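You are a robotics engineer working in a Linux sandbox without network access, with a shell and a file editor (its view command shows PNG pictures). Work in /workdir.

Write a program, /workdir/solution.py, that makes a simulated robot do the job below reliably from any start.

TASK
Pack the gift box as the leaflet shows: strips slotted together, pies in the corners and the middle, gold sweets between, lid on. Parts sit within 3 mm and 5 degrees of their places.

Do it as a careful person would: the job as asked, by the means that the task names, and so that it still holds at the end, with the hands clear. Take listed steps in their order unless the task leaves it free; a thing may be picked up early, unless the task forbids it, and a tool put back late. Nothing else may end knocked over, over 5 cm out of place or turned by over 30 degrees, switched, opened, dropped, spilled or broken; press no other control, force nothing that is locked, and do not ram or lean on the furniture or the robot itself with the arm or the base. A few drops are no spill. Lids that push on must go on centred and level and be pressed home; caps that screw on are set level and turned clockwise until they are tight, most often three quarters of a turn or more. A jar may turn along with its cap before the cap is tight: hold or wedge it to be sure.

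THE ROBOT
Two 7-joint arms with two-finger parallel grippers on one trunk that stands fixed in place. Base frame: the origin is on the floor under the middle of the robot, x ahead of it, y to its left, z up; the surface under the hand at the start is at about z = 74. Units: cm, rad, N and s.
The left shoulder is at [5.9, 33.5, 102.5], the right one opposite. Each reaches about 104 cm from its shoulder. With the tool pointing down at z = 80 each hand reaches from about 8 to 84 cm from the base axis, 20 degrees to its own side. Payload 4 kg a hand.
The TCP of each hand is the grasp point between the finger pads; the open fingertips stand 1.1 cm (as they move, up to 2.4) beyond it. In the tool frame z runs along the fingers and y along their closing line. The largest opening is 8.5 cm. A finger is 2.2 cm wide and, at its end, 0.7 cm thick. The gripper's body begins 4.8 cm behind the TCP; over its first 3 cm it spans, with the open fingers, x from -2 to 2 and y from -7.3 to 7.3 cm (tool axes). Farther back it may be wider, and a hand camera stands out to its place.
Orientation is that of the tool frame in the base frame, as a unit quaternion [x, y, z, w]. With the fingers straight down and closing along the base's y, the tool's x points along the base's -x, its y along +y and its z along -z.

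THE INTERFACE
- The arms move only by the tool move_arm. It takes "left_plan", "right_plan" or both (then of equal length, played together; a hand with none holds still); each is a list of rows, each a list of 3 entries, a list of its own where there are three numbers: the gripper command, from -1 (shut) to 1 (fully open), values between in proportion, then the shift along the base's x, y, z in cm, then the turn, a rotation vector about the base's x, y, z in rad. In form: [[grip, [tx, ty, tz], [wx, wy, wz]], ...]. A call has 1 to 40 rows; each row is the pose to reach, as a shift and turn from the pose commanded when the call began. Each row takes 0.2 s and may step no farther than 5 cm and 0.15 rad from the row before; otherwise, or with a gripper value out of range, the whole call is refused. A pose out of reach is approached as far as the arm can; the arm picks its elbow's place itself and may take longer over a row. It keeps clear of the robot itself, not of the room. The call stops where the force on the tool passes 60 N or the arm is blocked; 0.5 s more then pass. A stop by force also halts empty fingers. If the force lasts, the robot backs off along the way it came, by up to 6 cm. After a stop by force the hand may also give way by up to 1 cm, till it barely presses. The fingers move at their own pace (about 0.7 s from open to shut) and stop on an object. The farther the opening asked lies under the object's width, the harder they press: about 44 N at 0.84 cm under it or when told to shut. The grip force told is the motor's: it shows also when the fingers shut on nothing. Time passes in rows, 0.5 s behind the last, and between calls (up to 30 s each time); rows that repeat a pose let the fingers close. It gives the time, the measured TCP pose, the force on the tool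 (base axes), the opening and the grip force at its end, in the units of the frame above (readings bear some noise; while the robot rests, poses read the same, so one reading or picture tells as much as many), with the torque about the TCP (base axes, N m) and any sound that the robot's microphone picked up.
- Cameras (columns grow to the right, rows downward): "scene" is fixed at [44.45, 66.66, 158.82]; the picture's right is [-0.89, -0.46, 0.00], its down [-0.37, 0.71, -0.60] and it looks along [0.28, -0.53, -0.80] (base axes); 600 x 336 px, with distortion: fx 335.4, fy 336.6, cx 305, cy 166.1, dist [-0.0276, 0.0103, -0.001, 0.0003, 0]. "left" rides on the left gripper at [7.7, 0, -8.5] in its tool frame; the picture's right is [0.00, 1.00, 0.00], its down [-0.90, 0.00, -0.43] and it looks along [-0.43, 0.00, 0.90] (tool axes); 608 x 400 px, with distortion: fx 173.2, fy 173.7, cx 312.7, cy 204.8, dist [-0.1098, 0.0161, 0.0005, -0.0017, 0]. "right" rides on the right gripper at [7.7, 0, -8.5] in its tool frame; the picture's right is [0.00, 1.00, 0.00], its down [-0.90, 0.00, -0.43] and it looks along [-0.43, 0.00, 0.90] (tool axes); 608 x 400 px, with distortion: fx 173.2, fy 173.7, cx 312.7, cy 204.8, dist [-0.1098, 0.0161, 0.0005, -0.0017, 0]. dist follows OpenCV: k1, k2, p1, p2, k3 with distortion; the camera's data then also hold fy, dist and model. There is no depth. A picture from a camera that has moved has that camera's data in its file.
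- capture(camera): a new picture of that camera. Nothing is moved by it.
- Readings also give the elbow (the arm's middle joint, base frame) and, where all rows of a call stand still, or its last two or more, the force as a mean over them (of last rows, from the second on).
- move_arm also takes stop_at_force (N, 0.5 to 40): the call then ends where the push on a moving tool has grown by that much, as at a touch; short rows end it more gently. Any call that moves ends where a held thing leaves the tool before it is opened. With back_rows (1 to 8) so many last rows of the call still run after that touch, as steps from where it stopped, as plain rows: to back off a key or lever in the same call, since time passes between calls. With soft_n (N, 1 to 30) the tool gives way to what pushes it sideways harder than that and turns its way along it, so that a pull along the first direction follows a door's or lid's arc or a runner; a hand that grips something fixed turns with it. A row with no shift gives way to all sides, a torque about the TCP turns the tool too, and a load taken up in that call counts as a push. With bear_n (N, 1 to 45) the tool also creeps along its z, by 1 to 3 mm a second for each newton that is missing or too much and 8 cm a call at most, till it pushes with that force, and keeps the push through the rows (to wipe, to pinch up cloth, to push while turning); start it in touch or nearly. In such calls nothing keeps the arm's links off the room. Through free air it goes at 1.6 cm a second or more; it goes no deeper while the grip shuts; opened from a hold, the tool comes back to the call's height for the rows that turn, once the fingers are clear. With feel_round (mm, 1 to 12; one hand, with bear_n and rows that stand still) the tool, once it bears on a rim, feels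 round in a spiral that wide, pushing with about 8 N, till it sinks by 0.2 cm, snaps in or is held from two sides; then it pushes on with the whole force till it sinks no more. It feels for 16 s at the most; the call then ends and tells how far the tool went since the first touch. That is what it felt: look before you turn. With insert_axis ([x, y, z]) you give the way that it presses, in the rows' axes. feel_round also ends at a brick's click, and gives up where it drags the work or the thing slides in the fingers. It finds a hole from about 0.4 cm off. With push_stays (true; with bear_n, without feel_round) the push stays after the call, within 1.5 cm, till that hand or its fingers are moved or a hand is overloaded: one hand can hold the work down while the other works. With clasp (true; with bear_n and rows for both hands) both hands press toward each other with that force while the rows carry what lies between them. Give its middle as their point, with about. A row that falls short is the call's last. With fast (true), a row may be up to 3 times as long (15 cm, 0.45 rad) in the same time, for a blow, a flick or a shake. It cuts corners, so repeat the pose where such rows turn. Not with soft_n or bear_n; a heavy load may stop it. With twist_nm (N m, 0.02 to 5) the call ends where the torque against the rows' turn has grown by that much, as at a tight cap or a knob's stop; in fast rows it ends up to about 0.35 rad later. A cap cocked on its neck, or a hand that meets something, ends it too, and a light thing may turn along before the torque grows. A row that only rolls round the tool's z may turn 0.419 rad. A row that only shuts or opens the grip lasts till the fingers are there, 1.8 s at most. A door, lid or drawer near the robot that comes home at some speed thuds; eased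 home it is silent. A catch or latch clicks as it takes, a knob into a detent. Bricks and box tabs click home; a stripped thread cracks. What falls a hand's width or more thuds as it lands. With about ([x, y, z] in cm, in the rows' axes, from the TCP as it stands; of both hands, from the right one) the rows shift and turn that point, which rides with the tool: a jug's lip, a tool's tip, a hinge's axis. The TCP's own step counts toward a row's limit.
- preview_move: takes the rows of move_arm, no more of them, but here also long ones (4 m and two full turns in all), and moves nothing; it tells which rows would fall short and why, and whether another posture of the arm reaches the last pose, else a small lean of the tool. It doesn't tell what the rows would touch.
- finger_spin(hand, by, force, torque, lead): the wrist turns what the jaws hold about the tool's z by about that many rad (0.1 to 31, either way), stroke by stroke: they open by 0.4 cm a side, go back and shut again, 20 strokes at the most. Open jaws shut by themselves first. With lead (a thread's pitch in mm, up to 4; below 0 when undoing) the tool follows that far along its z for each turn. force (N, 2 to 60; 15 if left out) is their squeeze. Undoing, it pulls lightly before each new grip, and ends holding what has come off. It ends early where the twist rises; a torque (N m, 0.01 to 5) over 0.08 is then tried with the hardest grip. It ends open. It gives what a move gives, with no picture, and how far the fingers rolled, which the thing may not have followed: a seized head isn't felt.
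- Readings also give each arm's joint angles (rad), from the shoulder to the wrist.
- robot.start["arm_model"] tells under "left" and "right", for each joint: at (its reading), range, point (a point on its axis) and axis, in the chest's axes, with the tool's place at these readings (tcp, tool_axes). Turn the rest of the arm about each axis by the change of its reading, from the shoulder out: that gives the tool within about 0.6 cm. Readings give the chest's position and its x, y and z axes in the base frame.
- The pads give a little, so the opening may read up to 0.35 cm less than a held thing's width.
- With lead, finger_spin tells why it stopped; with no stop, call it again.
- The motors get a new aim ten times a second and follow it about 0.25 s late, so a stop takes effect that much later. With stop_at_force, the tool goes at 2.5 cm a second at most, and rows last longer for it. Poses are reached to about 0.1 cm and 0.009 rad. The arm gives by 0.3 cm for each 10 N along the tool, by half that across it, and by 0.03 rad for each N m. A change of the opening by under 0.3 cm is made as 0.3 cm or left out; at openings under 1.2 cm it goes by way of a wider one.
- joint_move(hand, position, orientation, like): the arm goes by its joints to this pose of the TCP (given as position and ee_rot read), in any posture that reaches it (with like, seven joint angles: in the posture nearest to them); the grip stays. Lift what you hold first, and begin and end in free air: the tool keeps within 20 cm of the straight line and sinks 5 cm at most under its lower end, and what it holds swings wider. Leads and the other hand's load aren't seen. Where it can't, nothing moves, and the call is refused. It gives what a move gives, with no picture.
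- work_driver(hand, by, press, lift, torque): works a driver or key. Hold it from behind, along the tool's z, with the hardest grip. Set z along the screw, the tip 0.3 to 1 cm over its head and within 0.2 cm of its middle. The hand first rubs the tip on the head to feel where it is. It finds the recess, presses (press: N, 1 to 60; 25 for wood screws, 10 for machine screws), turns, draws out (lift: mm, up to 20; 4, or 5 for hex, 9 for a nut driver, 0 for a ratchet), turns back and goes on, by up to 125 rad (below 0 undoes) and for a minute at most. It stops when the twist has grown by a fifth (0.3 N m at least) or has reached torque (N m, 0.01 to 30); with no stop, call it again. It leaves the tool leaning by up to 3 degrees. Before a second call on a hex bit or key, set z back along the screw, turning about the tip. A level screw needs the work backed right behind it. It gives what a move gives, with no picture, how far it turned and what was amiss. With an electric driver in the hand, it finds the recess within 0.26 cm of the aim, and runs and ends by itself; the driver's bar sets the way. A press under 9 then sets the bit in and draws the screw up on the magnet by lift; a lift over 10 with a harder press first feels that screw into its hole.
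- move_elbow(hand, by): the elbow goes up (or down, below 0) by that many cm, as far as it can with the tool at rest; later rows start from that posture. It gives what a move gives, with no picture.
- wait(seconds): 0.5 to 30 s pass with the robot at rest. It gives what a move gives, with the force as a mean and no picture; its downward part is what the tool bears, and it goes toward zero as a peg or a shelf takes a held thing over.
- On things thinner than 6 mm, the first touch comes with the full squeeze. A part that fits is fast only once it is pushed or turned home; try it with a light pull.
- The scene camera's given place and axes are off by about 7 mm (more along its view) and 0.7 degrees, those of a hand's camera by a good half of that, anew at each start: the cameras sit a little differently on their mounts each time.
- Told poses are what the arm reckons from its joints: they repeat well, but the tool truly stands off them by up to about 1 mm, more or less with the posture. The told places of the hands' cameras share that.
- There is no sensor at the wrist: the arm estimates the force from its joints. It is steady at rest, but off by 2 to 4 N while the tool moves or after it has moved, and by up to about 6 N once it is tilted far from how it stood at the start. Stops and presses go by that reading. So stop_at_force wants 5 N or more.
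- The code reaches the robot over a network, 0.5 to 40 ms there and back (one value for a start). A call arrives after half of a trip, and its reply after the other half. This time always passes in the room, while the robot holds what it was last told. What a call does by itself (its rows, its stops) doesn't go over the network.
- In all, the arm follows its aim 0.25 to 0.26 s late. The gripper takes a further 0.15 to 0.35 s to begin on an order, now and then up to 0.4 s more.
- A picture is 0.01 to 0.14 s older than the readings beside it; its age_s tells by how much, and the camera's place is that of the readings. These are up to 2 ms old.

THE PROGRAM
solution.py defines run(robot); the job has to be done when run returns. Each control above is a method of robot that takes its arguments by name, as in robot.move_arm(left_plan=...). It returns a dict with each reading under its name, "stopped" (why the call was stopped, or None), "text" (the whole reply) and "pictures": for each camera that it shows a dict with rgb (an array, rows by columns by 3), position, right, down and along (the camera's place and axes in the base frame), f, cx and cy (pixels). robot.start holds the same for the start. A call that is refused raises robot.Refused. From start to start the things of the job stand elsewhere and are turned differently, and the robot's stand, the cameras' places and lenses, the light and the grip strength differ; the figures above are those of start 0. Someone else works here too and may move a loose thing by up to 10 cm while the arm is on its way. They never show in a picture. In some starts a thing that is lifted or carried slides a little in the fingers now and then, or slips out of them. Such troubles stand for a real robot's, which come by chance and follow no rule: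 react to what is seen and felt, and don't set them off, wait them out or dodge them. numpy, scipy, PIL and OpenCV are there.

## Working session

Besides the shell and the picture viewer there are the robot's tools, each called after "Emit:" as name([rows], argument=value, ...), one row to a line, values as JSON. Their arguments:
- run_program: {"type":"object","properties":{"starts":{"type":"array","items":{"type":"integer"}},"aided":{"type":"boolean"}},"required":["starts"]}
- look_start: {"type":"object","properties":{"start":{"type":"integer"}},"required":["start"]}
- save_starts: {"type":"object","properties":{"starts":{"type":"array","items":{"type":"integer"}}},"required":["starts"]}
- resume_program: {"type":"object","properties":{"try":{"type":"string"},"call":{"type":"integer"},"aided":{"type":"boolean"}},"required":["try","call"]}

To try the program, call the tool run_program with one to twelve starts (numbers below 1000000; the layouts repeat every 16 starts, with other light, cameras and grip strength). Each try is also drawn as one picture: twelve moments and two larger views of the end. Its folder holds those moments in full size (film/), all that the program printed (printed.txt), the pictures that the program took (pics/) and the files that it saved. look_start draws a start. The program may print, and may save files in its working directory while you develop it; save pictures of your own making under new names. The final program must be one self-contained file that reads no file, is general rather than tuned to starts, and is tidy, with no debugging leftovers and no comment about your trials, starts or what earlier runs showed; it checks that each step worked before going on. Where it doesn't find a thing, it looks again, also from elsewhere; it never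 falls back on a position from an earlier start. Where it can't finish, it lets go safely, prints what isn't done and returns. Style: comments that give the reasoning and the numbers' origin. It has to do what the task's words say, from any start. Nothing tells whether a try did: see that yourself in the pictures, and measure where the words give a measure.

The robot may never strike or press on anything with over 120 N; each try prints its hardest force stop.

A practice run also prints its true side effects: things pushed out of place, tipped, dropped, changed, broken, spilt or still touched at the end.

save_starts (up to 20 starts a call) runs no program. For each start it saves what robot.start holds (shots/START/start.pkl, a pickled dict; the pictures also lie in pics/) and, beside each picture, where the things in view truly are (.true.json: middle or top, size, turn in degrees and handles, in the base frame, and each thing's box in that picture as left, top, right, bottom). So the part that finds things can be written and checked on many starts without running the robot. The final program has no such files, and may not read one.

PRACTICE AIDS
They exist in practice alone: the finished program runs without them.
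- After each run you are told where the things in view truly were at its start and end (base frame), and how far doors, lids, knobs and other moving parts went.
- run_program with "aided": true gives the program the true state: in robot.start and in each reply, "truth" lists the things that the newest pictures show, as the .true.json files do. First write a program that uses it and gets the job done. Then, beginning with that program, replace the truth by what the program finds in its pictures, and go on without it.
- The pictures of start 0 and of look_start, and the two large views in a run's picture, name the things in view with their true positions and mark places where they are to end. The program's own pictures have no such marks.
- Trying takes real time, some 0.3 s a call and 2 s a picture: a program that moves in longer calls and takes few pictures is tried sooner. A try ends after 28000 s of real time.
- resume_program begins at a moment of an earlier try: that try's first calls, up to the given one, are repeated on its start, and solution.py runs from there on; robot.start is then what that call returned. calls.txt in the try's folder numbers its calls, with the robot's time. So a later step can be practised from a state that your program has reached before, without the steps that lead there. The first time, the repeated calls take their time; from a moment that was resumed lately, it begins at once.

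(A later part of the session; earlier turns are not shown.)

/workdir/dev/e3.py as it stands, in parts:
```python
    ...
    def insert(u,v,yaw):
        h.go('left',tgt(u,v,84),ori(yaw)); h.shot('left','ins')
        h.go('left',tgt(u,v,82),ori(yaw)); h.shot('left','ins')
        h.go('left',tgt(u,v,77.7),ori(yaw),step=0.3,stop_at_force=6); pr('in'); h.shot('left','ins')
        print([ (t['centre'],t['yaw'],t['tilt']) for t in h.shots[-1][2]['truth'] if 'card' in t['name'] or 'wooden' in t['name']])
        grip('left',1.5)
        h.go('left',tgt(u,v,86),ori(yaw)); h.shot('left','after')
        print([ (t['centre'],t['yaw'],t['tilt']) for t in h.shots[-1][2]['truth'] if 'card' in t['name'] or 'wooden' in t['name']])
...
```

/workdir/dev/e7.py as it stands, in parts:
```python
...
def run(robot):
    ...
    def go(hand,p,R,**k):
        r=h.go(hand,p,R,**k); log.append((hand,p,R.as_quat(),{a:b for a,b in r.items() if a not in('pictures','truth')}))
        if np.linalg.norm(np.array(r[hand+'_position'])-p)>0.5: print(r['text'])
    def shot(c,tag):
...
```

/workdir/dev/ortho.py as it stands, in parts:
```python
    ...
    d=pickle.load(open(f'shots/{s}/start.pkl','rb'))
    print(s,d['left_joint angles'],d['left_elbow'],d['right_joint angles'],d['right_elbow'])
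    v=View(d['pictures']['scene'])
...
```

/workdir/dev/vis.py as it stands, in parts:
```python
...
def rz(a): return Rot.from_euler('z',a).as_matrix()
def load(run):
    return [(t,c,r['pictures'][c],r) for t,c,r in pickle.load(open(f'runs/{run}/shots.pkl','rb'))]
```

View /tmp/m.png

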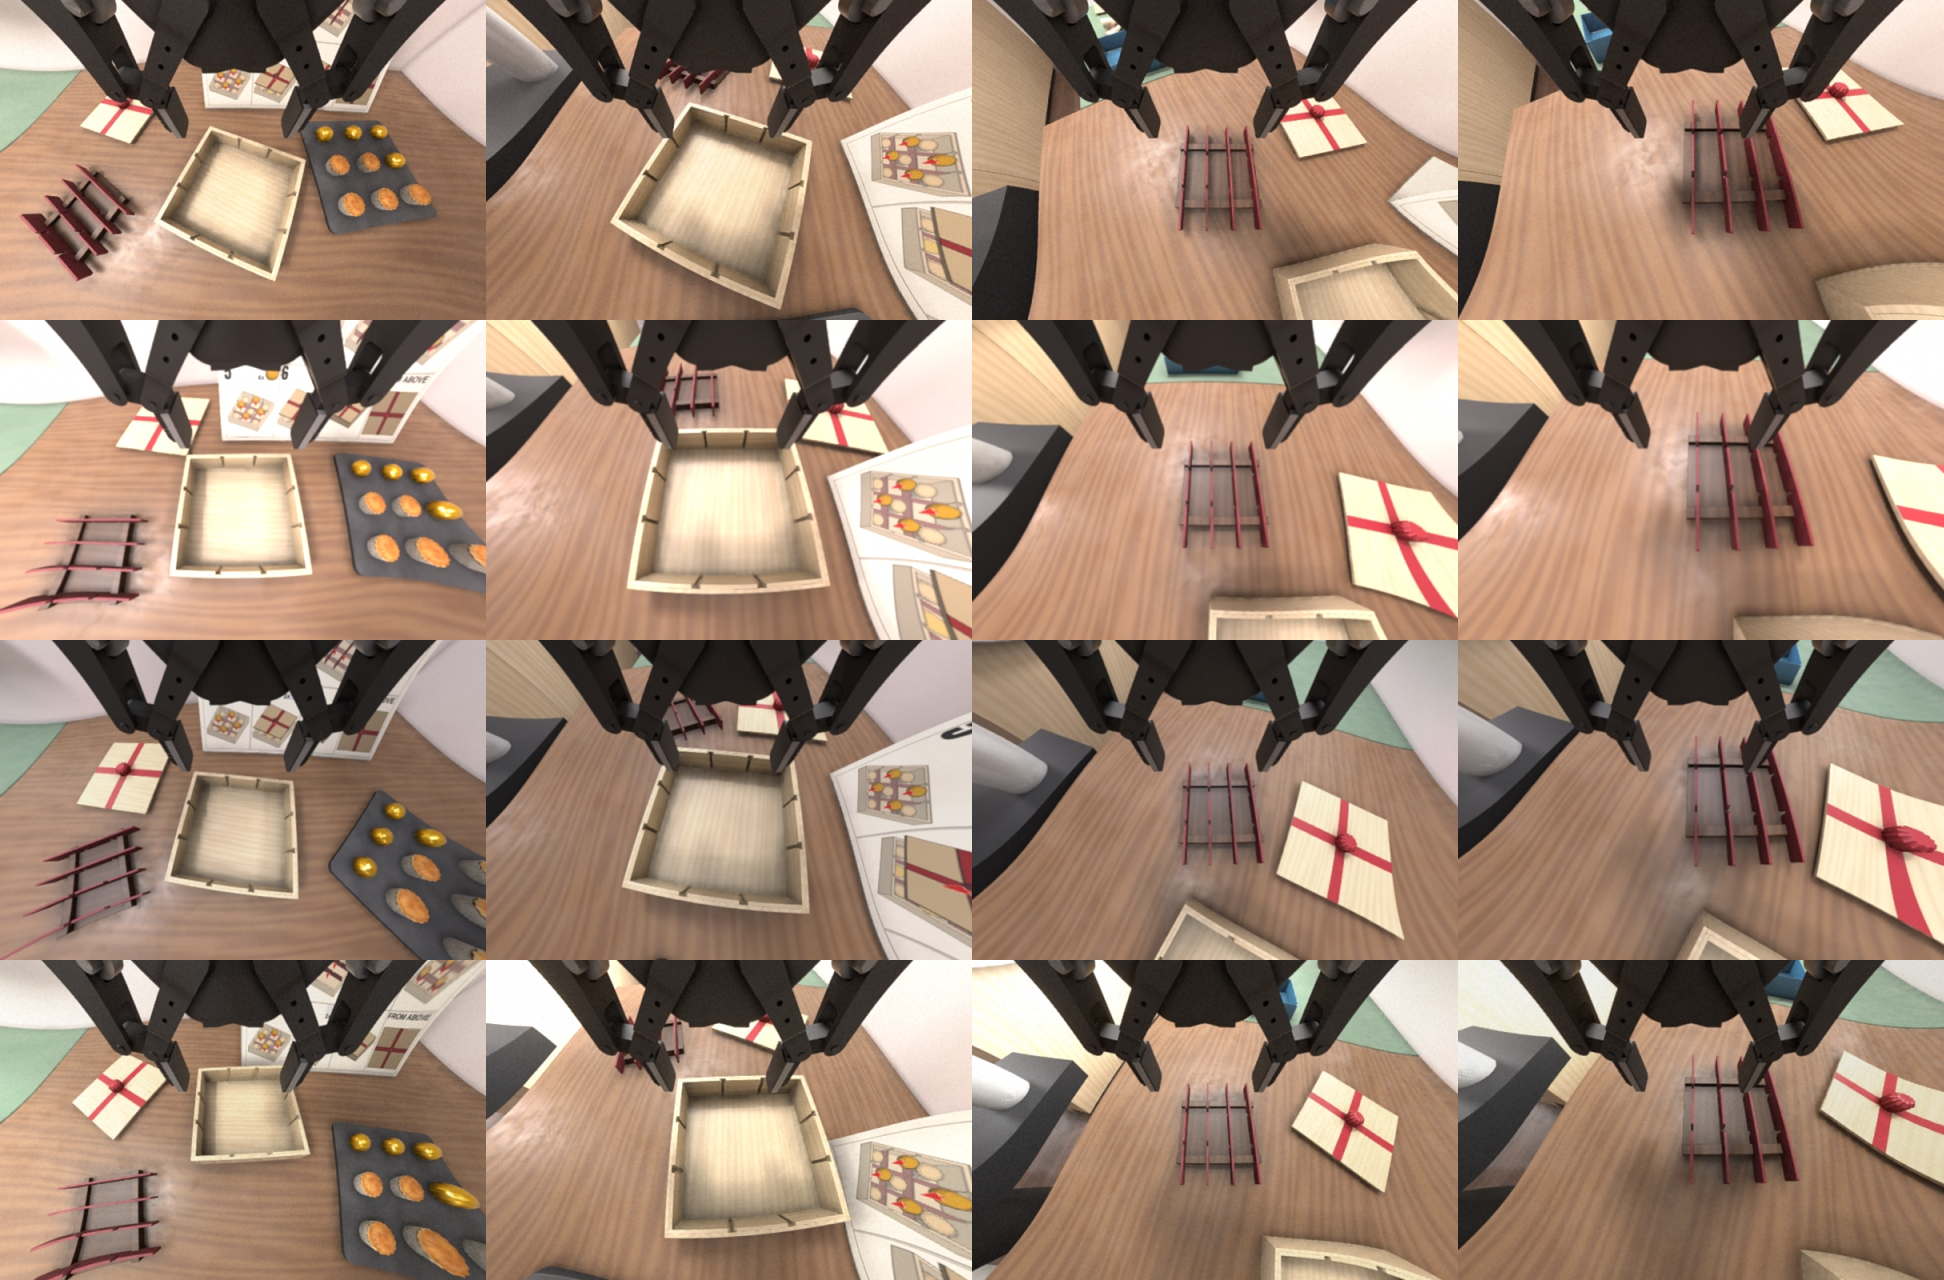

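View /tmp/m2.png

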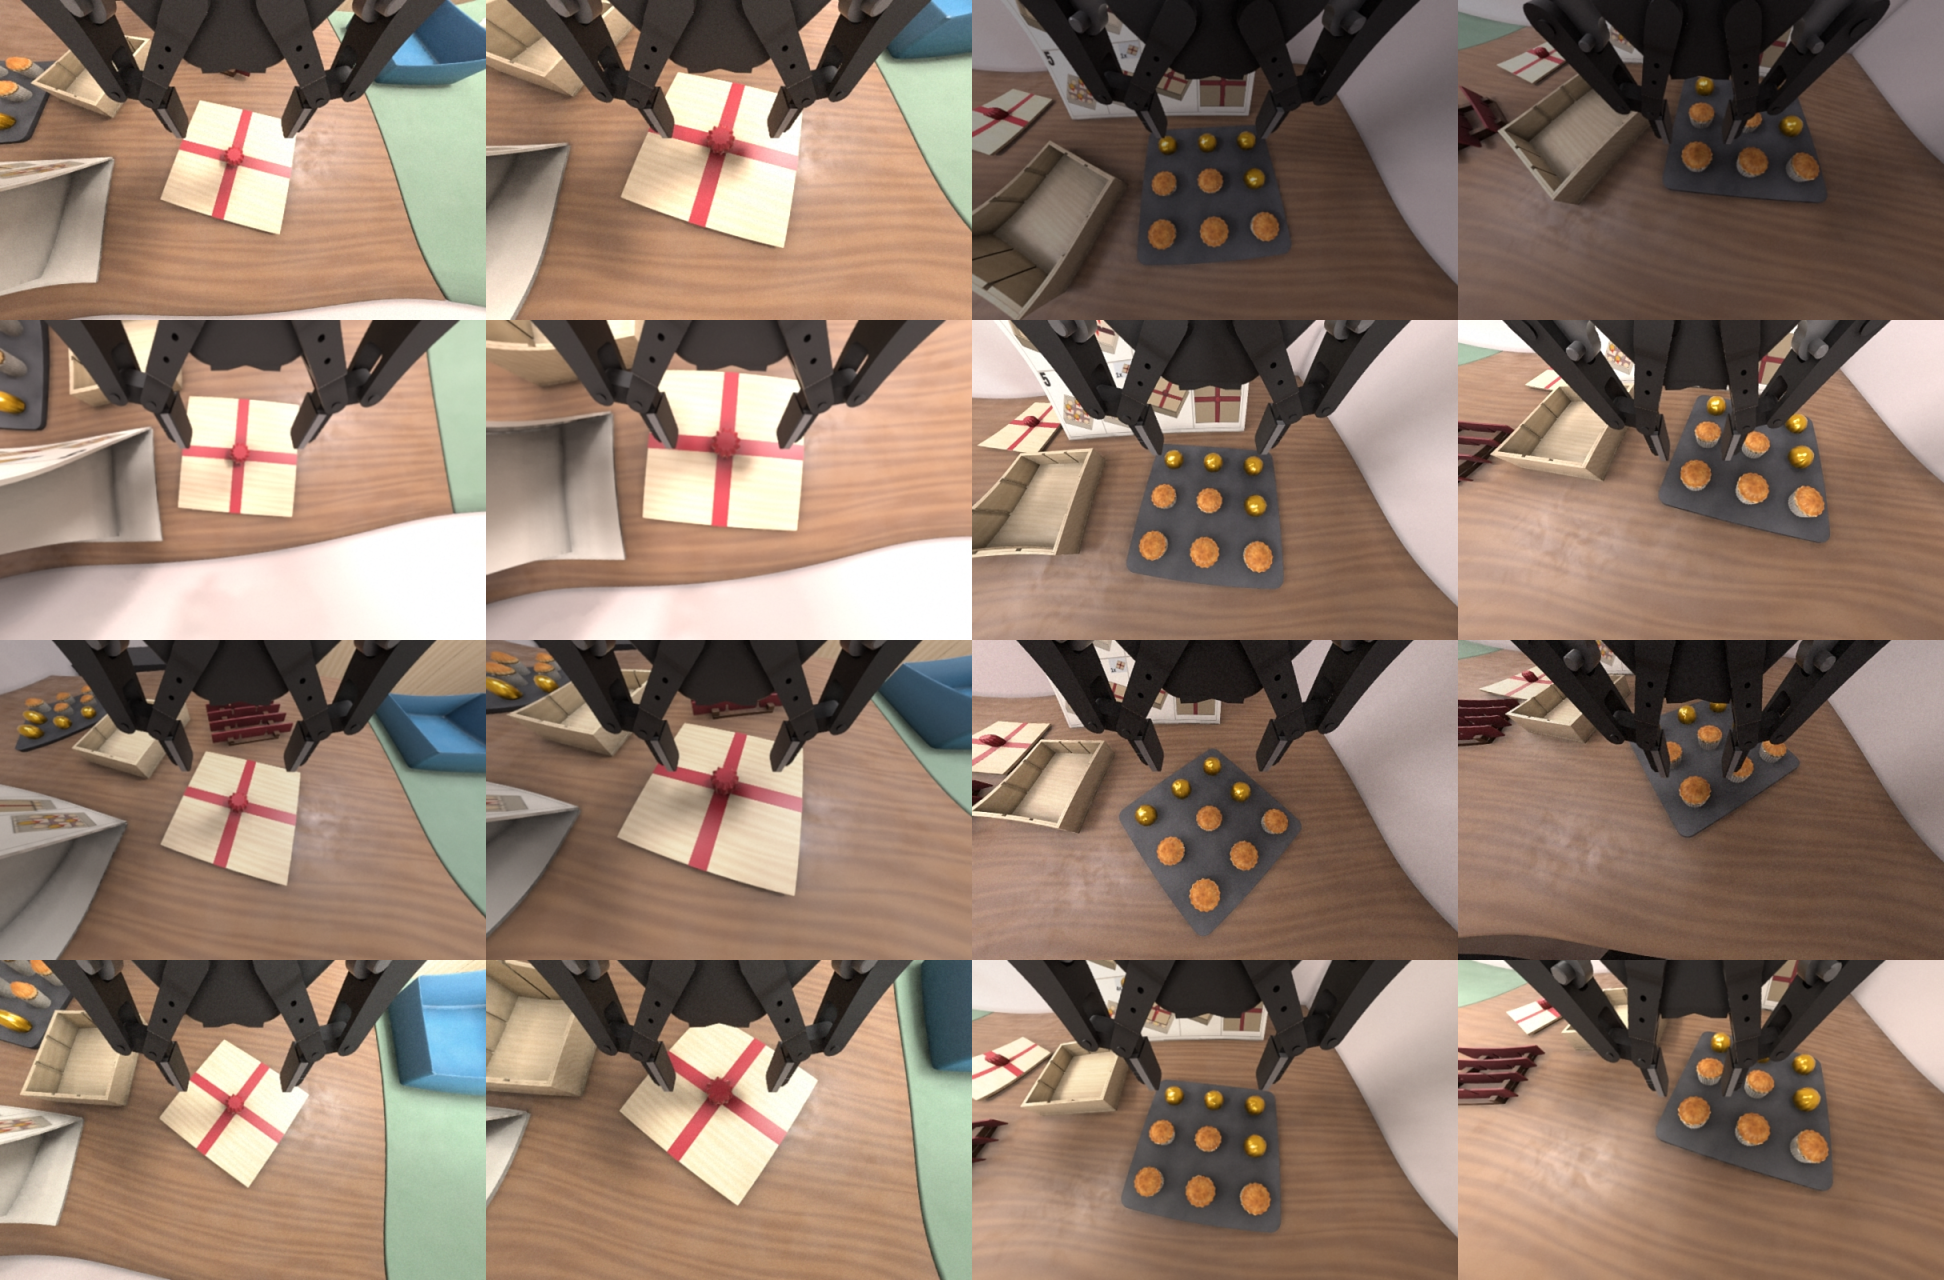

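```bash
cd /workdir; cat > /tmp/a.py <<'E'
import sys; sys.path.insert(0,'dev')
from vis import *
import json,glob
runs={i:'011_start%d'%i for i in (1,2,3,4,5,6,8,9,10,11,12,13)}; runs[7]='010_start7'
M=np.full((4*330,4*420,3),255,np.uint8)
for k,i in enumerate(sorted(runs)):
    T={}
    for f in glob.glob(f'shots/{i}/**/*.true.json',recursive=True):
        J=json.load(open(f)); J=J.get('things',J) if isinstance(J,dict) else J
        for t in J: T[(t['name'],tuple(np.round(t['centre'][:2],0)))]=t
    if i==1: print({t['name']:(t['size'],t.get('yaw')) for t in T.values()})
    ox,oy=(k%4)*420,(k//4)*330
    def px(p): return (int(ox+210-p[1]*3),int(oy+330-(p[0]-10)*3))
    for t in T.values():
        c=np.array(t['centre'][:2]); s=np.array(t['size'][:2])/2; R=rz(np.radians(t['yaw']))[:2,:2]
        if max(s)>25: continue
        P=np.array([px(c+R@(s*q)) for q in([1,1],[1,-1],[-1,-1],[-1,1])])
        if abs(c[1])<62: cv2.polylines(M,[P],True,(0,0,0),1)
    for sy,col in((33,(255,0,0)),(-33,(0,0,255))):
        a=np.linspace(-1,1,50); cv2.polylines(M,[np.array([px((6+69*np.cos(u),sy+69*np.sin(u))) for u in a if abs(sy+69*np.sin(u))<68])],False,col,1)
    cv2.putText(M,str(i),(ox+5,oy+20),0,.7,(0,0,0),2); cv2.circle(M,px((50,0)),2,(0,128,0),-1)
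    print(i,[(t['name'][:8],np.round(t['centre'][:2]).tolist(),round(t['yaw'])) for t in T.values() if any(n in t['name'] for n in('wooden','lid','leaf','rest','slate'))])
cv2.imwrite('/tmp/m.png',M)
for i in (1,2,4,7):
    log,am,T=pickle.load(open(f'runs/{runs[i]}/log.pkl','rb'))
    for h,p,q,r in log:
        R=Rot.from_quat(r[h+'_ee_rot']).as_matrix(); yaw=np.degrees(np.arctan2(-R[0,1],R[1,1])); 
        w=np.array(r[h+'_position'])-30.95*R[:,2]; az=np.degrees(np.arctan2(w[1]-(33 if h=='left' else -33),w[0]-6))
        if R[2,2]<-0.99: print(i,h[0],np.round(p),'yaw',round(yaw),'az',round(az),np.round(r[h+'_joint angles'],2).tolist(),np.round(r[h+'_elbow']))
E
python3 /tmp/a.py
```

```text
{'wooden gift box': ([18.0, 18.0, 4.2], -93.0), 'slotted card strip': ([17.1, 0.3, 2.2], -99.0), 'little pie': ([4.0, 4.0, 2.7], -148.0), 'foil wrapped sweet': ([3.5, 3.5, 2.6], 175.0), 'gift box lid': ([18.0, 18.0, 3.1], -120.0), 'slate board': ([23.0, 23.0, 0.8], -84.0)}
1 [('wooden g', [59.0, -2.0], -93), ('gift box', [78.0, 24.0], -120), ('slate bo', [61.0, -31.0], -84)]
2 [('wooden g', [59.0, 1.0], -113), ('gift box', [80.0, 30.0], 72), ('slate bo', [64.0, -25.0], -86)]
3 [('wooden g', [66.0, 8.0], -89), ('gift box', [88.0, 26.0], -99), ('slate bo', [66.0, -22.0], -96)]
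4 [('wooden g', [69.0, 8.0], -108), ('gift box', [94.0, 34.0], 165), ('slate bo', [64.0, -22.0], -77)]
5 [('wooden g', [65.0, 6.0], -102), ('gift box', [84.0, 32.0], -86), ('slate bo', [64.0, -22.0], -82)]
6 [('wooden g', [66.0, 16.0], -91), ('gift box', [77.0, 43.0], -116), ('strip re', [55.0, 36.0], -71)]
7 [('wooden g', [75.0, 5.0], -98), ('gift box', [103.0, 24.0], -128), ('strip re', [73.0, 32.0], -90)]
8 [('wooden g', [57.0, 5.0], -97), ('gift box', [80.0, 30.0], -90), ('slate bo', [60.0, -25.0], -62)]
9 [('wooden g', [59.0, 20.0], -96), ('gift box', [72.0, 45.0], -96), ('slate bo', [52.0, -12.0], -48)]
10 [('wooden g', [70.0, 2.0], -106), ('gift box', [88.0, 40.0], 101), ('strip re', [62.0, 25.0], -85)]
11 [('wooden g', [65.0, -3.0], -71), ('gift box', [82.0, 26.0], -83), ('strip re', [63.0, 22.0], -89)]
12 [('wooden g', [77.0, 13.0], -87), ('gift box', [83.0, 42.0], -119), ('slate bo', [62.0, -14.0], -98)]
13 [('wooden g', [66.0, 14.0], -88), ('gift box', [87.0, 39.0], -168), ('strip re', [61.0, 37.0], -92)]
1 r [ 45 -30 100] yaw 0 az 4 [0.96, 0.42, 1.25, 1.76, -0.42, 1.26, -2.74] [ 17. -19. 141.]
1 l [62. -2. 90.] yaw 0 az -32 [0.48, 1.02, -0.28, 0.7, 0.24, 1.45, 2.48] [ 38.  17. 125.]
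1 l [59.  1. 84.] yaw 90 az -31 [0.57, 0.93, 0.05, 1.06, -0.04, 1.15, 1.05] [ 35.  15. 128.]
1 l [54. 20. 88.] yaw 81 az -16 [0.28, 0.61, 0.01, 1.58, -0.0, 0.96, 1.46] [ 29.  27. 137.]
1 l [50. 20. 82.] yaw 81 az -16 [0.28, 0.64, -0.0, 1.77, 0.0, 0.73, 1.45] [ 30.  27. 136.]
1 l [52. 20. 86.] yaw -9 az -16 [-0.01, 0.65, -0.45, 1.66, 0.34, 0.91, 2.72] [ 31.  34. 136.]
1 l [60 30 95] yaw 90 az -3 [0.04, 0.63, -0.02, 1.29, 0.0, 1.23, 1.51] [ 31.  33. 137.]
1 l [60 30 95] yaw 173 az -3 [0.24, 0.63, 0.34, 1.3, -0.21, 1.24, 0.23] [ 30.  28. 136.]
1 l [78. 24. 86.] yaw 173 az -7 [0.21, 1.12, 0.32, 0.59, -0.31, 1.34, 0.1] [ 43.  26. 121.]
1 l [78. 24. 80.] yaw 173 az -7 [0.21, 1.17, 0.31, 0.68, -0.31, 1.2, 0.12] [ 44.  25. 119.]
1 l [55 35 95] yaw 173 az 2 [0.18, 0.52, 0.36, 1.52, -0.19, 1.14, 0.34] [ 27.  30. 139.]
1 r [ 63. -31.  88.] yaw 0 az 2 [0.49, 0.91, 0.96, 1.29, -0.73, 1.3, -2.68] [ 36. -18. 128.]
1 r [ 53. -24.  83.] yaw 10 az 10 [0.74, 0.82, 0.93, 1.72, -0.76, 1.01, -2.49] [ 30. -13. 131.]
1 r [ 62. -38.  83.] yaw 0 az -5 [0.37, 0.95, 0.92, 1.39, -0.78, 1.18, -2.5] [ 38. -21. 126.]
1 r [57. -6. 86.] yaw 20 az 27 [0.9, 0.92, 0.89, 1.3, -0.71, 1.24, -2.79] [ 28.  -7. 127.]
2 r [ 45 -30 100] yaw 0 az 4 [-0.78, 0.6, -1.36, 1.7, 0.6, 1.34, 2.45] [ 22. -50. 138.]
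2 l [62.  1. 90.] yaw 0 az -30 [0.36, 0.96, -0.42, 0.86, 0.35, 1.38, 2.45] [ 38.  21. 127.]
2 l [59.  4. 84.] yaw 90 az -29 [0.46, 0.87, -0.09, 1.19, 0.08, 1.09, 1.03] [ 35.  19. 130.]
2 l [52. 30. 88.] yaw 61 az -4 [-0.1, 0.56, -0.25, 1.69, 0.17, 0.9, 1.86] [ 28.  36. 138.]
2 l [49. 32. 82.] yaw 61 az -2 [-0.11, 0.61, -0.21, 1.86, 0.18, 0.69, 1.88] [ 30.  36. 137.]
2 l [50. 30. 86.] yaw -29 az -4 [-0.46, 0.71, -0.85, 1.77, 0.65, 0.96, 3.0] [ 30.  46. 135.]
2 l [60 30 95] yaw 90 az -3 [-0.15, 0.65, -0.37, 1.29, 0.23, 1.24, 1.35] [ 31.  37. 136.]
2 l [60 30 95] yaw 178 az -3 [0.05, 0.62, 0.0, 1.29, -0.0, 1.23, -0.01] [ 31.  32. 137.]
2 l [55 35 95] yaw 178 az 2 [-0.04, 0.52, -0.0, 1.49, 0.0, 1.14, 0.08] [ 27.  34. 139.]
2 r [ 66. -25.  88.] yaw 0 az 8 [-0.27, 1.05, -1.04, 1.09, 0.86, 1.4, 2.52] [ 41. -43. 124.]
2 r [ 56. -18.  83.] yaw 10 az 17 [-0.25, 1.0, -1.06, 1.52, 0.93, 1.18, 2.34] [ 40. -43. 126.]
2 r [ 64. -32.  83.] yaw 0 az 1 [-0.43, 1.09, -1.03, 1.24, 0.91, 1.28, 2.57] [ 39. -49. 122.]
2 r [57. -3. 86.] yaw 19 az 31 [0.11, 1.06, -1.05, 1.19, 0.89, 1.35, 2.4] [ 42. -30. 124.]
4 r [ 45 -30 100] yaw 0 az 4 [-0.6, 0.39, -0.93, 1.7, 0.33, 1.22, 2.73] [ 18. -42. 142.]
4 l [70.  8. 90.] yaw 0 az -21 [0.27, 1.14, -0.48, 0.45, 0.43, 1.59, 2.66] [ 43.  23. 120.]
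4 l [69. 11. 84.] yaw 90 az -20 [0.27, 1.09, -0.23, 0.74, 0.22, 1.34, 1.15] [ 42.  24. 122.]
4 l [63. 31. 88.] yaw 105 az -2 [-0.08, 0.76, -0.22, 1.29, 0.17, 1.1, 1.16] [ 35.  36. 133.]
4 l [59. 30. 82.] yaw 105 az -3 [-0.07, 0.78, -0.21, 1.48, 0.18, 0.9, 1.12] [ 35.  36. 132.]
4 l [61. 31. 86.] yaw 15 az -2 [-0.29, 0.82, -0.6, 1.38, 0.49, 1.08, 2.48] [ 35.  42. 131.]
4 l [60 30 95] yaw 90 az -3 [-0.12, 0.65, -0.32, 1.28, 0.2, 1.24, 1.37] [ 31.  37. 136.]
4 l [60 30 95] yaw -180 az -3 [0.08, 0.62, 0.06, 1.3, -0.04, 1.22, -0.03] [ 30.  32. 137.]
4 l [55 35 95] yaw -180 az 2 [-0.02, 0.5, 0.04, 1.52, -0.02, 1.11, 0.05] [ 26.  34. 139.]
4 r [ 66. -22.  88.] yaw 0 az 11 [-0.11, 0.96, -0.71, 1.07, 0.59, 1.3, 2.62] [ 40. -37. 127.]
4 r [ 55. -16.  83.] yaw 10 az 19 [-0.09, 0.86, -0.73, 1.53, 0.65, 1.01, 2.48] [ 37. -36. 130.]
4 r [ 66. -29.  83.] yaw 0 az 4 [-0.24, 0.99, -0.7, 1.19, 0.62, 1.17, 2.69] [ 40. -42. 126.]
4 r [65.  2. 86.] yaw 20 az 31 [0.38, 1.18, -0.7, 0.58, 0.64, 1.5, 2.75] [ 42. -19. 119.]
7 r [ 45. -30. 100.] yaw 0 az 5 [-0.76, 0.51, -1.25, 1.71, 0.52, 1.28, 2.54] [ 20. -48. 139.]
7 l [70.  8. 90.] yaw 0 az -21 [0.28, 1.13, -0.44, 0.48, 0.4, 1.57, 2.66] [ 43.  23. 121.]
7 l [71. 10. 84.] yaw 90 az -20 [0.29, 1.14, -0.21, 0.61, 0.19, 1.41, 1.16] [ 43.  23. 120.]
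7 l [71. 32. 88.] yaw 90 az -1 [-0.08, 0.98, -0.24, 0.84, 0.2, 1.34, 1.47] [ 41.  36. 126.]
7 l [68. 32. 82.] yaw 90 az -1 [-0.09, 0.95, -0.23, 1.12, 0.22, 1.09, 1.42] [ 40.  37. 127.]
7 l [69. 32. 86.] yaw 0 az -1 [-0.21, 1.0, -0.59, 0.98, 0.51, 1.28, 2.86] [ 40.  41. 125.]
7 l [60 30 95] yaw 90 az -3 [-0.11, 0.64, -0.29, 1.29, 0.18, 1.23, 1.39] [ 31.  36. 136.]
7 l [60 30 95] yaw 175 az -3 [0.11, 0.62, 0.1, 1.3, -0.06, 1.22, 0.09] [ 30.  31. 137.]
7 l [55 35 95] yaw 175 az 3 [-0.02, 0.5, 0.04, 1.51, -0.03, 1.12, 0.15] [ 26.  34. 139.]
7 r [ 71. -24.  88.] yaw 0 az 8 [-0.12, 1.12, -0.89, 0.79, 0.78, 1.48, 2.67] [ 43. -38. 121.]
7 r [ 62. -16.  83.] yaw 10 az 17 [-0.12, 1.05, -0.93, 1.23, 0.84, 1.24, 2.5] [ 42. -38. 124.]
7 r [ 68. -31.  83.] yaw 0 az 2 [-0.32, 1.11, -0.92, 1.08, 0.83, 1.3, 2.66] [ 41. -46. 122.]
7 r [68. -2. 86.] yaw 20 az 27 [0.28, 1.24, -0.92, 0.54, 0.85, 1.56, 2.78] [ 44. -23. 117.]
```

View /tmp/m.png

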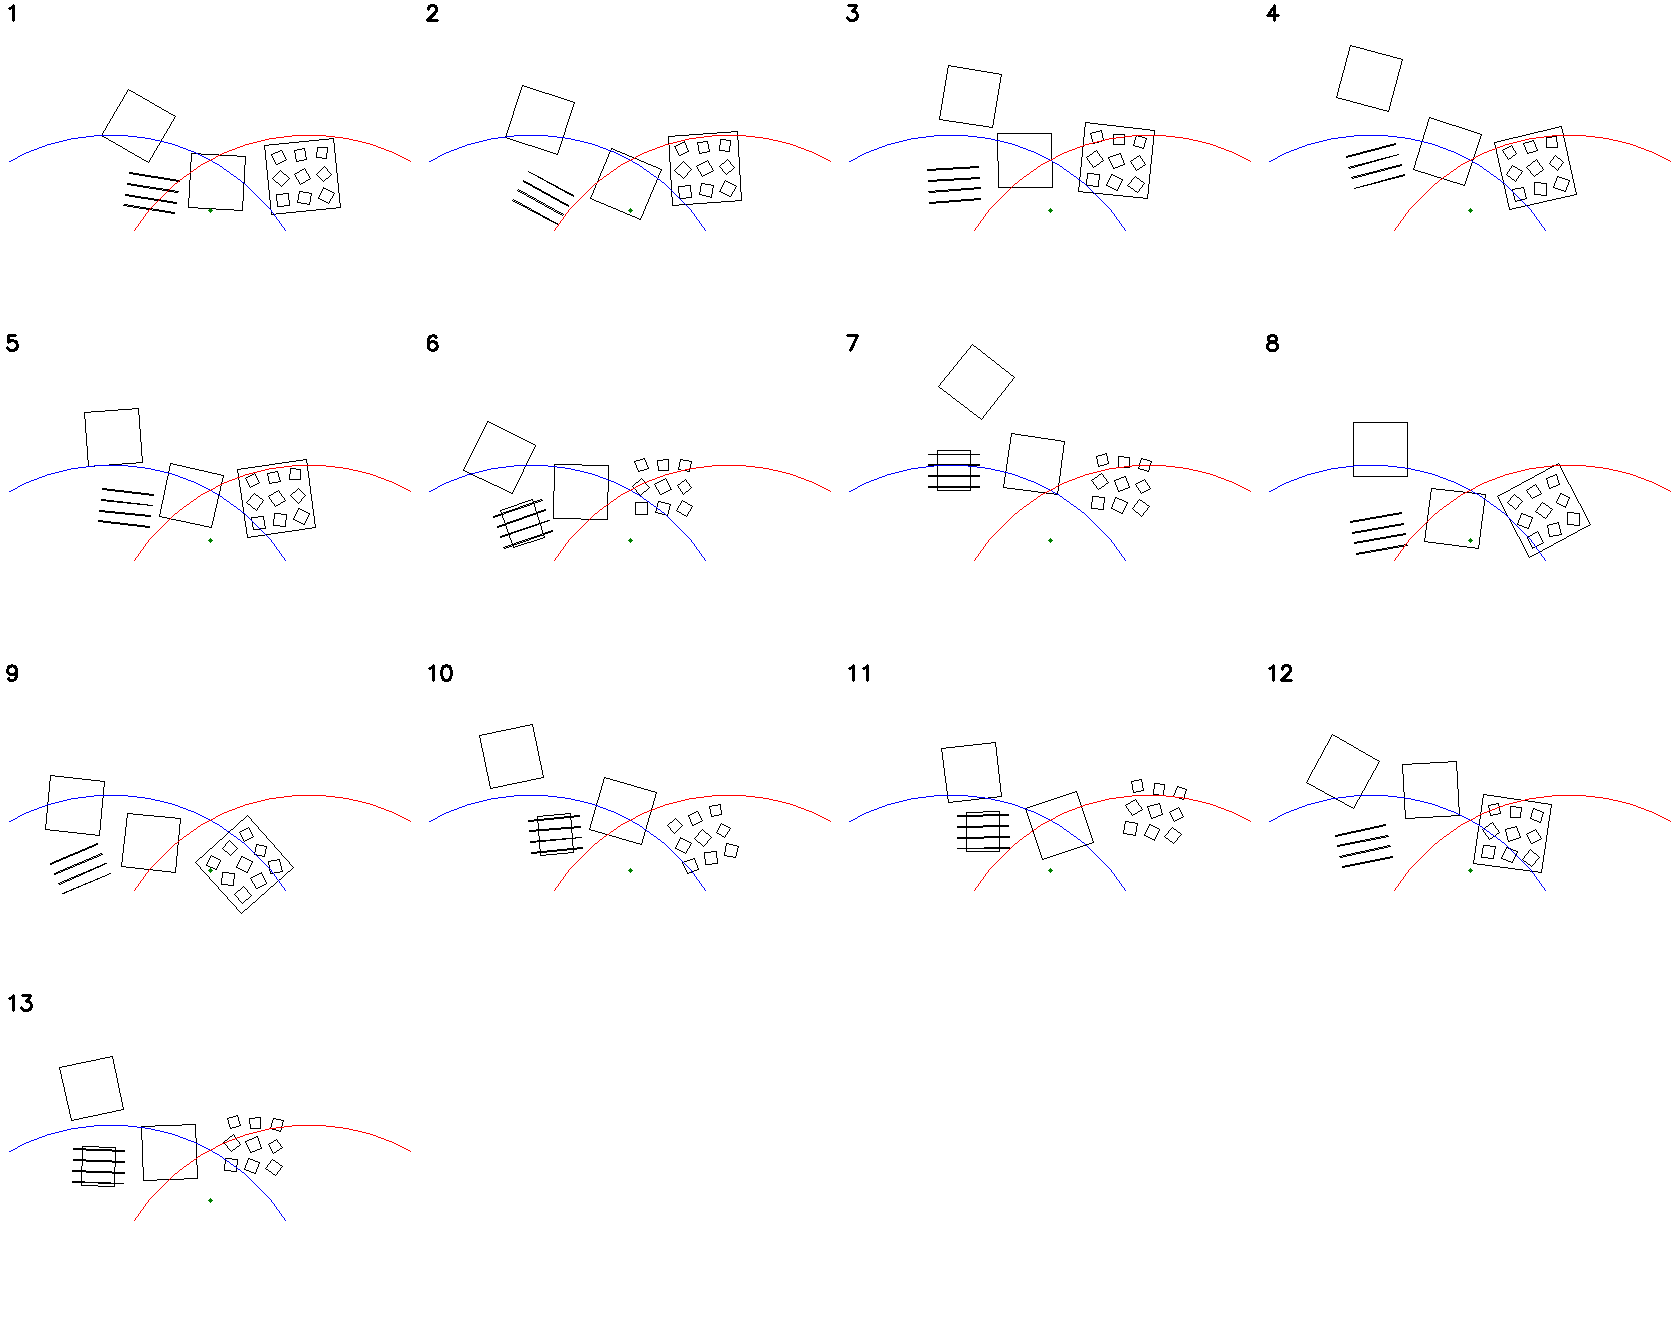

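```bash
cd /workdir; mkdir -p src; cat > /tmp/a.py <<'E'
import sys; sys.path.insert(0,'dev')
from vis import *
for r in ('005_start1','006_start1','007_start1','008_start1','009_start1'):
    try:
        S=load(r); print(r,[(k,t,c) for k,(t,c,p,_) in enumerate(S)])
    except Exception as e: print(r,e)
S=load('011_start2'); print(S[0][3].keys(), {k:v for k,v in S[0][2].items() if k!='rgb'})
log,am,T=pickle.load(open('runs/011_start2/log.pkl','rb')); print(log[0][3].keys()); print(log[0][3]['text'])
E
python3 /tmp/a.py; cat dev/e3.py | head -60
```

```text
005_start1 [(0, 's', 'left'), (1, 's', 'left'), (2, 's', 'left'), (3, 'held', 'left'), (4, 'ins', 'left'), (5, 'ins', 'left'), (6, 'ins', 'left'), (7, 'after', 'left'), (8, 'held', 'left'), (9, 'ins', 'left'), (10, 'ins', 'left'), (11, 'ins', 'left'), (12, 'after', 'left'), (13, 'held', 'left'), (14, 'ins', 'left'), (15, 'ins', 'left'), (16, 'ins', 'left'), (17, 'after', 'left'), (18, 'held', 'left'), (19, 'ins', 'left'), (20, 'ins', 'left'), (21, 'ins', 'left'), (22, 'after', 'left'), (23, 'pie', 'right'), (24, 'pie', 'right'), (25, 'pie', 'right'), (26, 'pie', 'right'), (27, 'sweet', 'right'), (28, 'sweet', 'right'), (29, 'sweet', 'right'), (30, 'sweet', 'right'), (31, 'end', 'right'), (32, 'end', 'left')]
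006_start1 [(0, 't', 'right'), (1, 't', 'right'), (2, 't', 'right'), (3, 't', 'right'), (4, 't', 'right'), (5, 't', 'right'), (6, 't', 'right'), (7, 't', 'right'), (8, 't', 'right'), (9, 't', 'left'), (10, 't', 'left'), (11, 't', 'left'), (12, 'under', 'right'), (13, 'under', 'right'), (14, 't', 'left'), (15, 't', 'left'), (16, 't', 'left'), (17, 't', 'left'), (18, 't', 'left'), (19, 't', 'left'), (20, 't', 'left')]
007_start1 [Errno 2] No such file or directory: 'runs/007_start1/shots.pkl'
008_start1 [(0, 't', 'right'), (1, 't', 'right'), (2, 't', 'right'), (3, 't', 'right'), (4, 't', 'right'), (5, 't', 'right'), (6, 't', 'right'), (7, 't', 'right'), (8, 't', 'right'), (9, 't', 'right'), (10, 't', 'right'), (11, 't', 'right'), (12, 't', 'right'), (13, 't', 'right'), (14, 't', 'right'), (15, 't', 'right'), (16, 't', 'right'), (17, 't', 'right'), (18, 't', 'right'), (19, 't', 'right'), (20, 't', 'right'), (21, 't', 'right'), (22, 't', 'right'), (23, 't', 'right')]
009_start1 [(0, ('side', 0.4, [59.68, 3.75, 80.05], 3.48, [-1.5, -0.1, -0.1]), 'left'), (1, ('side', 0.8, [59.71, 3.78, 79.72], 3.48, [-1.2, -0.6, 0.6]), 'left'), (2, ('side', 1.2, [59.64, 3.75, 79.31], 3.48, [-1.7, -0.3, -0.8]), 'left'), (3, ('side', 1.6, [59.71, 3.69, 78.9], 3.51, [-0.5, -0.8, -0.3]), 'left'), (4, ('side', 2.0, [59.71, 3.79, 78.56], 3.51, [-0.8, -0.8, -0.8]), 'left'), (5, ('side', 2.4, [59.77, 3.73, 78.07], 3.51, [-2.7, -0.2, 0.3]), 'left'), (6, ('side', 2.8, [59.7, 3.78, 77.7], 3.48, [-2.2, -0.4, -0.6]), 'left'), (7, ('side', 3.3, [59.69, 3.75, 77.15], 3.48, [-1.7, 0.0, -0.6]), 'left'), (8, ('diag', 0.4, [59.73, 5.66, 79.89], 3.48, [-2.7, -0.8, 0.2]), 'left'), (9, ('diag', 0.8, [59.82, 5.5, 79.65], 3.51, [-1.9, 0.2, 0.0]), 'left'), (10, ('diag', 1.2, [59.84, 5.53, 79.31], 3.48, [-1.2, -0.3, 0.5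]), 'left'), (11, ('diag', 1.6, [59.83, 5.44, 78.92], 3.51, [-1.8, 0.1, -0.3]), 'left'), (12, ('diag', 2.0, [59.77, 5.53, 78.45], 3.51, [-1.6, -0.4, 0.2]), 'left'), (13, ('diag', 2.4, [59.78, 5.63, 78.04], 3.48, [-0.4, -0.6, 0.2]), 'left'), (14, ('diag', 2.8, [59.76, 5.48, 77.69], 3.51, [-0.7, 0.6, -0.7]), 'left'), (15, ('diag', 3.3, [59.83, 5.54, 77.18], 3.51, [-1.4, 0.4, 0.5]), 'left')]
dict_keys(['stopped', 'text', 'taken', 'truth', 'pictures']) {'position': array([ 42.88,  22.18, 108.86]), 'right': array([ 4.2e-03,  1.0e+00, -2.0e-04]), 'down': array([ 0.816 , -0.0034,  0.5781]), 'along': array([ 0.5781, -0.0026, -0.816 ]), 'f': 173.2, 'cx': 312.7, 'cy': 204.8, 'fy': 173.7, 'dist': array([-0.1098,  0.0161,  0.0005, -0.0017,  0.    ]), 'model': 'radial', 'age_s': 0.082}
dict_keys(['stopped', 'text', 'time', 'left_position', 'left_ee_rot', 'left_wrist_force', 'left_wrist_torque', 'left_grip_width', 'left_grasp_force', 'left_joint angles', 'left_elbow', 'right_position', 'right_ee_rot', 'right_wrist_force', 'right_wrist_torque', 'right_grip_width', 'right_grasp_force', 'right_joint angles', 'right_elbow', "right joints allow a turn about the tool's z of", 'chest position', 'chest axes'])
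time: 0.9
left_position: [44.75, 10.5, 104.83]
left_ee_rot: [0.0, 1.0, -0.001, 0.0]
left_wrist_force: [0.0, -0.2, -0.1]
left_wrist_torque: [0.01, 0.04, -0.04]
left_grip_width: 8.52
left_grasp_force: 0.0
left_joint angles: [0.141, 0.398, -0.574, 1.421, 0.215, 1.384, 2.424]
left_elbow: [21.91, 31.39, 141.4]
right_position: [52.0, -29.95, 101.99]
right_ee_rot: [-0.001, 0.996, -0.001, 0.086]
right_wrist_force: [-0.1, 0.3, 1.0]
right_wrist_torque: [-0.1, -0.02, -0.03]
right_grip_width: 8.52
right_grasp_force: 0.2
right_joint angles: [-0.737, 0.602, -1.333, 1.618, 0.707, 1.265, 2.452]
right_elbow: [22.61, -49.39, 137.5]
right joints allow a turn about the tool's z of: [6.109, -1.047]
chest position: [0.01, 0.01, 102.49]
chest axes: [[1.0, 0.0, 0.0], [0.0, 1.0, 0.0], [0.0, 0.0, 1.0]]
def g_of(w): return 2*w/8.5-1
def run(robot):
    h=H(robot)
    def pr(tag,hand='left'):
        r=h.last
        print(tag,r['time'],r[hand+'_position'],r[hand+'_wrist_force'],r[hand+'_wrist_torque'],r[hand+'_grip_width'],r[hand+'_grasp_force'],r['stopped'],[ (k,r[k]) for k in r if k not in robot.start and k not in ('truth',)])
    def grip(hand,w):
        h.grip[hand]=max(-1,g_of(w)); h.last=robot.move_arm(**{hand+'_plan':[[h.grip[hand],[0,0,0],[0,0,0]]]}); pr('grip %.2f'%w,hand)
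    h.go('right',[45,-35,100],ori())
    # fingertip heights
    h.go('left',[42,5,80],ori())
    for w in (8.5,4,0.3):
        grip('left',w)
        h.go('left',[42,5,77.2 if w<8 else 76],ori())
        h.go('left',[42,5,74],ori(),step=0.2,stop_at_force=5); pr('touch'); print(h.last['text'][:400])
        h.last=robot.wait(seconds=0.5); pr('after')
        h.go('left',[42,5,80],ori())
    # strip 1
    h.go('left',[42,5,86],ori()); grip('left',2.0)
    h.go('left',[50.3,20.2,82],ori(81)); h.shot('left','s')
    h.go('left',[50.3,20.2,78.0],ori(81)); h.shot('left','s')
    grip('left',0); h.shot('left','s')
    h.go('left',[50.3,20.2,84],ori(81)); h.shot('left','held')
    yb=-93.2; Rb=Rot.from_euler('z',yb,degrees=True); cb=np.array([59.34,-2.44,0])
    def tgt(u,v,z): return cb+Rb.apply([u,v,z])
    def insert(u,v,yaw):
        h.go('left',tgt(u,v,84),ori(yaw)); h.shot('left','ins')
        h.go('left',tgt(u,v,82),ori(yaw)); h.shot('left','ins')
        h.go('left',tgt(u,v,77.7),ori(yaw),step=0.3,stop_at_force=6); pr('in'); h.shot('left','ins')
        print([ (t['centre'],t['yaw'],t['tilt']) for t in h.shots[-1][2]['truth'] if 'card' in t['name'] or 'wooden' in t['name']])
        grip('left',1.5)
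        h.go('left',tgt(u,v,86),ori(yaw)); h.shot('left','after')
        print([ (t['centre'],t['yaw'],t['tilt']) for t in h.shots[-1][2]['truth'] if 'card' in t['name'] or 'wooden' in t['name']])
    insert(0,2.8,yb+180)
    for p,(u,v,yaw) in [([53.8,19.6],(0,-2.8,yb+180)),([57.4,19.1],(2.8,0,yb+90)),([61.0,18.5],(-2.8,0,yb+90))]:
        grip('left',2.0)
        h.go('left',p+[84],ori(81)); h.go('left',p+[78.0],ori(81)); grip('left',0)
        h.go('left',p+[84],ori(81)); h.shot('left','held')
        insert(u,v,yaw)
    h.go('left',[50,25,100],ori(0)); grip('left',8.5)
    # pie: width against height
    P=[53.3,-24.4]
    h.go('right',P+[84],ori()); grip('right',5); h.go('right',P+[78.6],ori())
    for w in (4.6,4.25,3.9,3.55):
        grip('right',w); h.shot('right','pie')
    grip('right',5); h.go('right',P+[84],ori())
    P=[61.9,-38.0]
    h.go('right',P+[84],ori()); grip('right',4.5); h.go('right',P+[77.8],ori())
    for w in (4.1,3.75,3.4,3.05):
        grip('right',w); h.shot('right','sweet')
    grip('right',5); h.go('right',P+[90],ori()); h.shot('right','end')
    h.go('right',[45,-35,100],ori())
    # drag the box
    h.go('left',tgt(0,-8.65,86),ori(yb+180)); grip('left',3)
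    h.go('left',tgt(0,-8.65,79.3),ori(yb+180)); grip('left',0)
    h.go('left',tgt(0,-18.65,79.3),ori(yb+180),step=1); pr('drag'); grip('left',3)
    h.go('left',tgt(0,-18.65,95),ori(yb+180)); h.shot('left','end')
    h.save()
```

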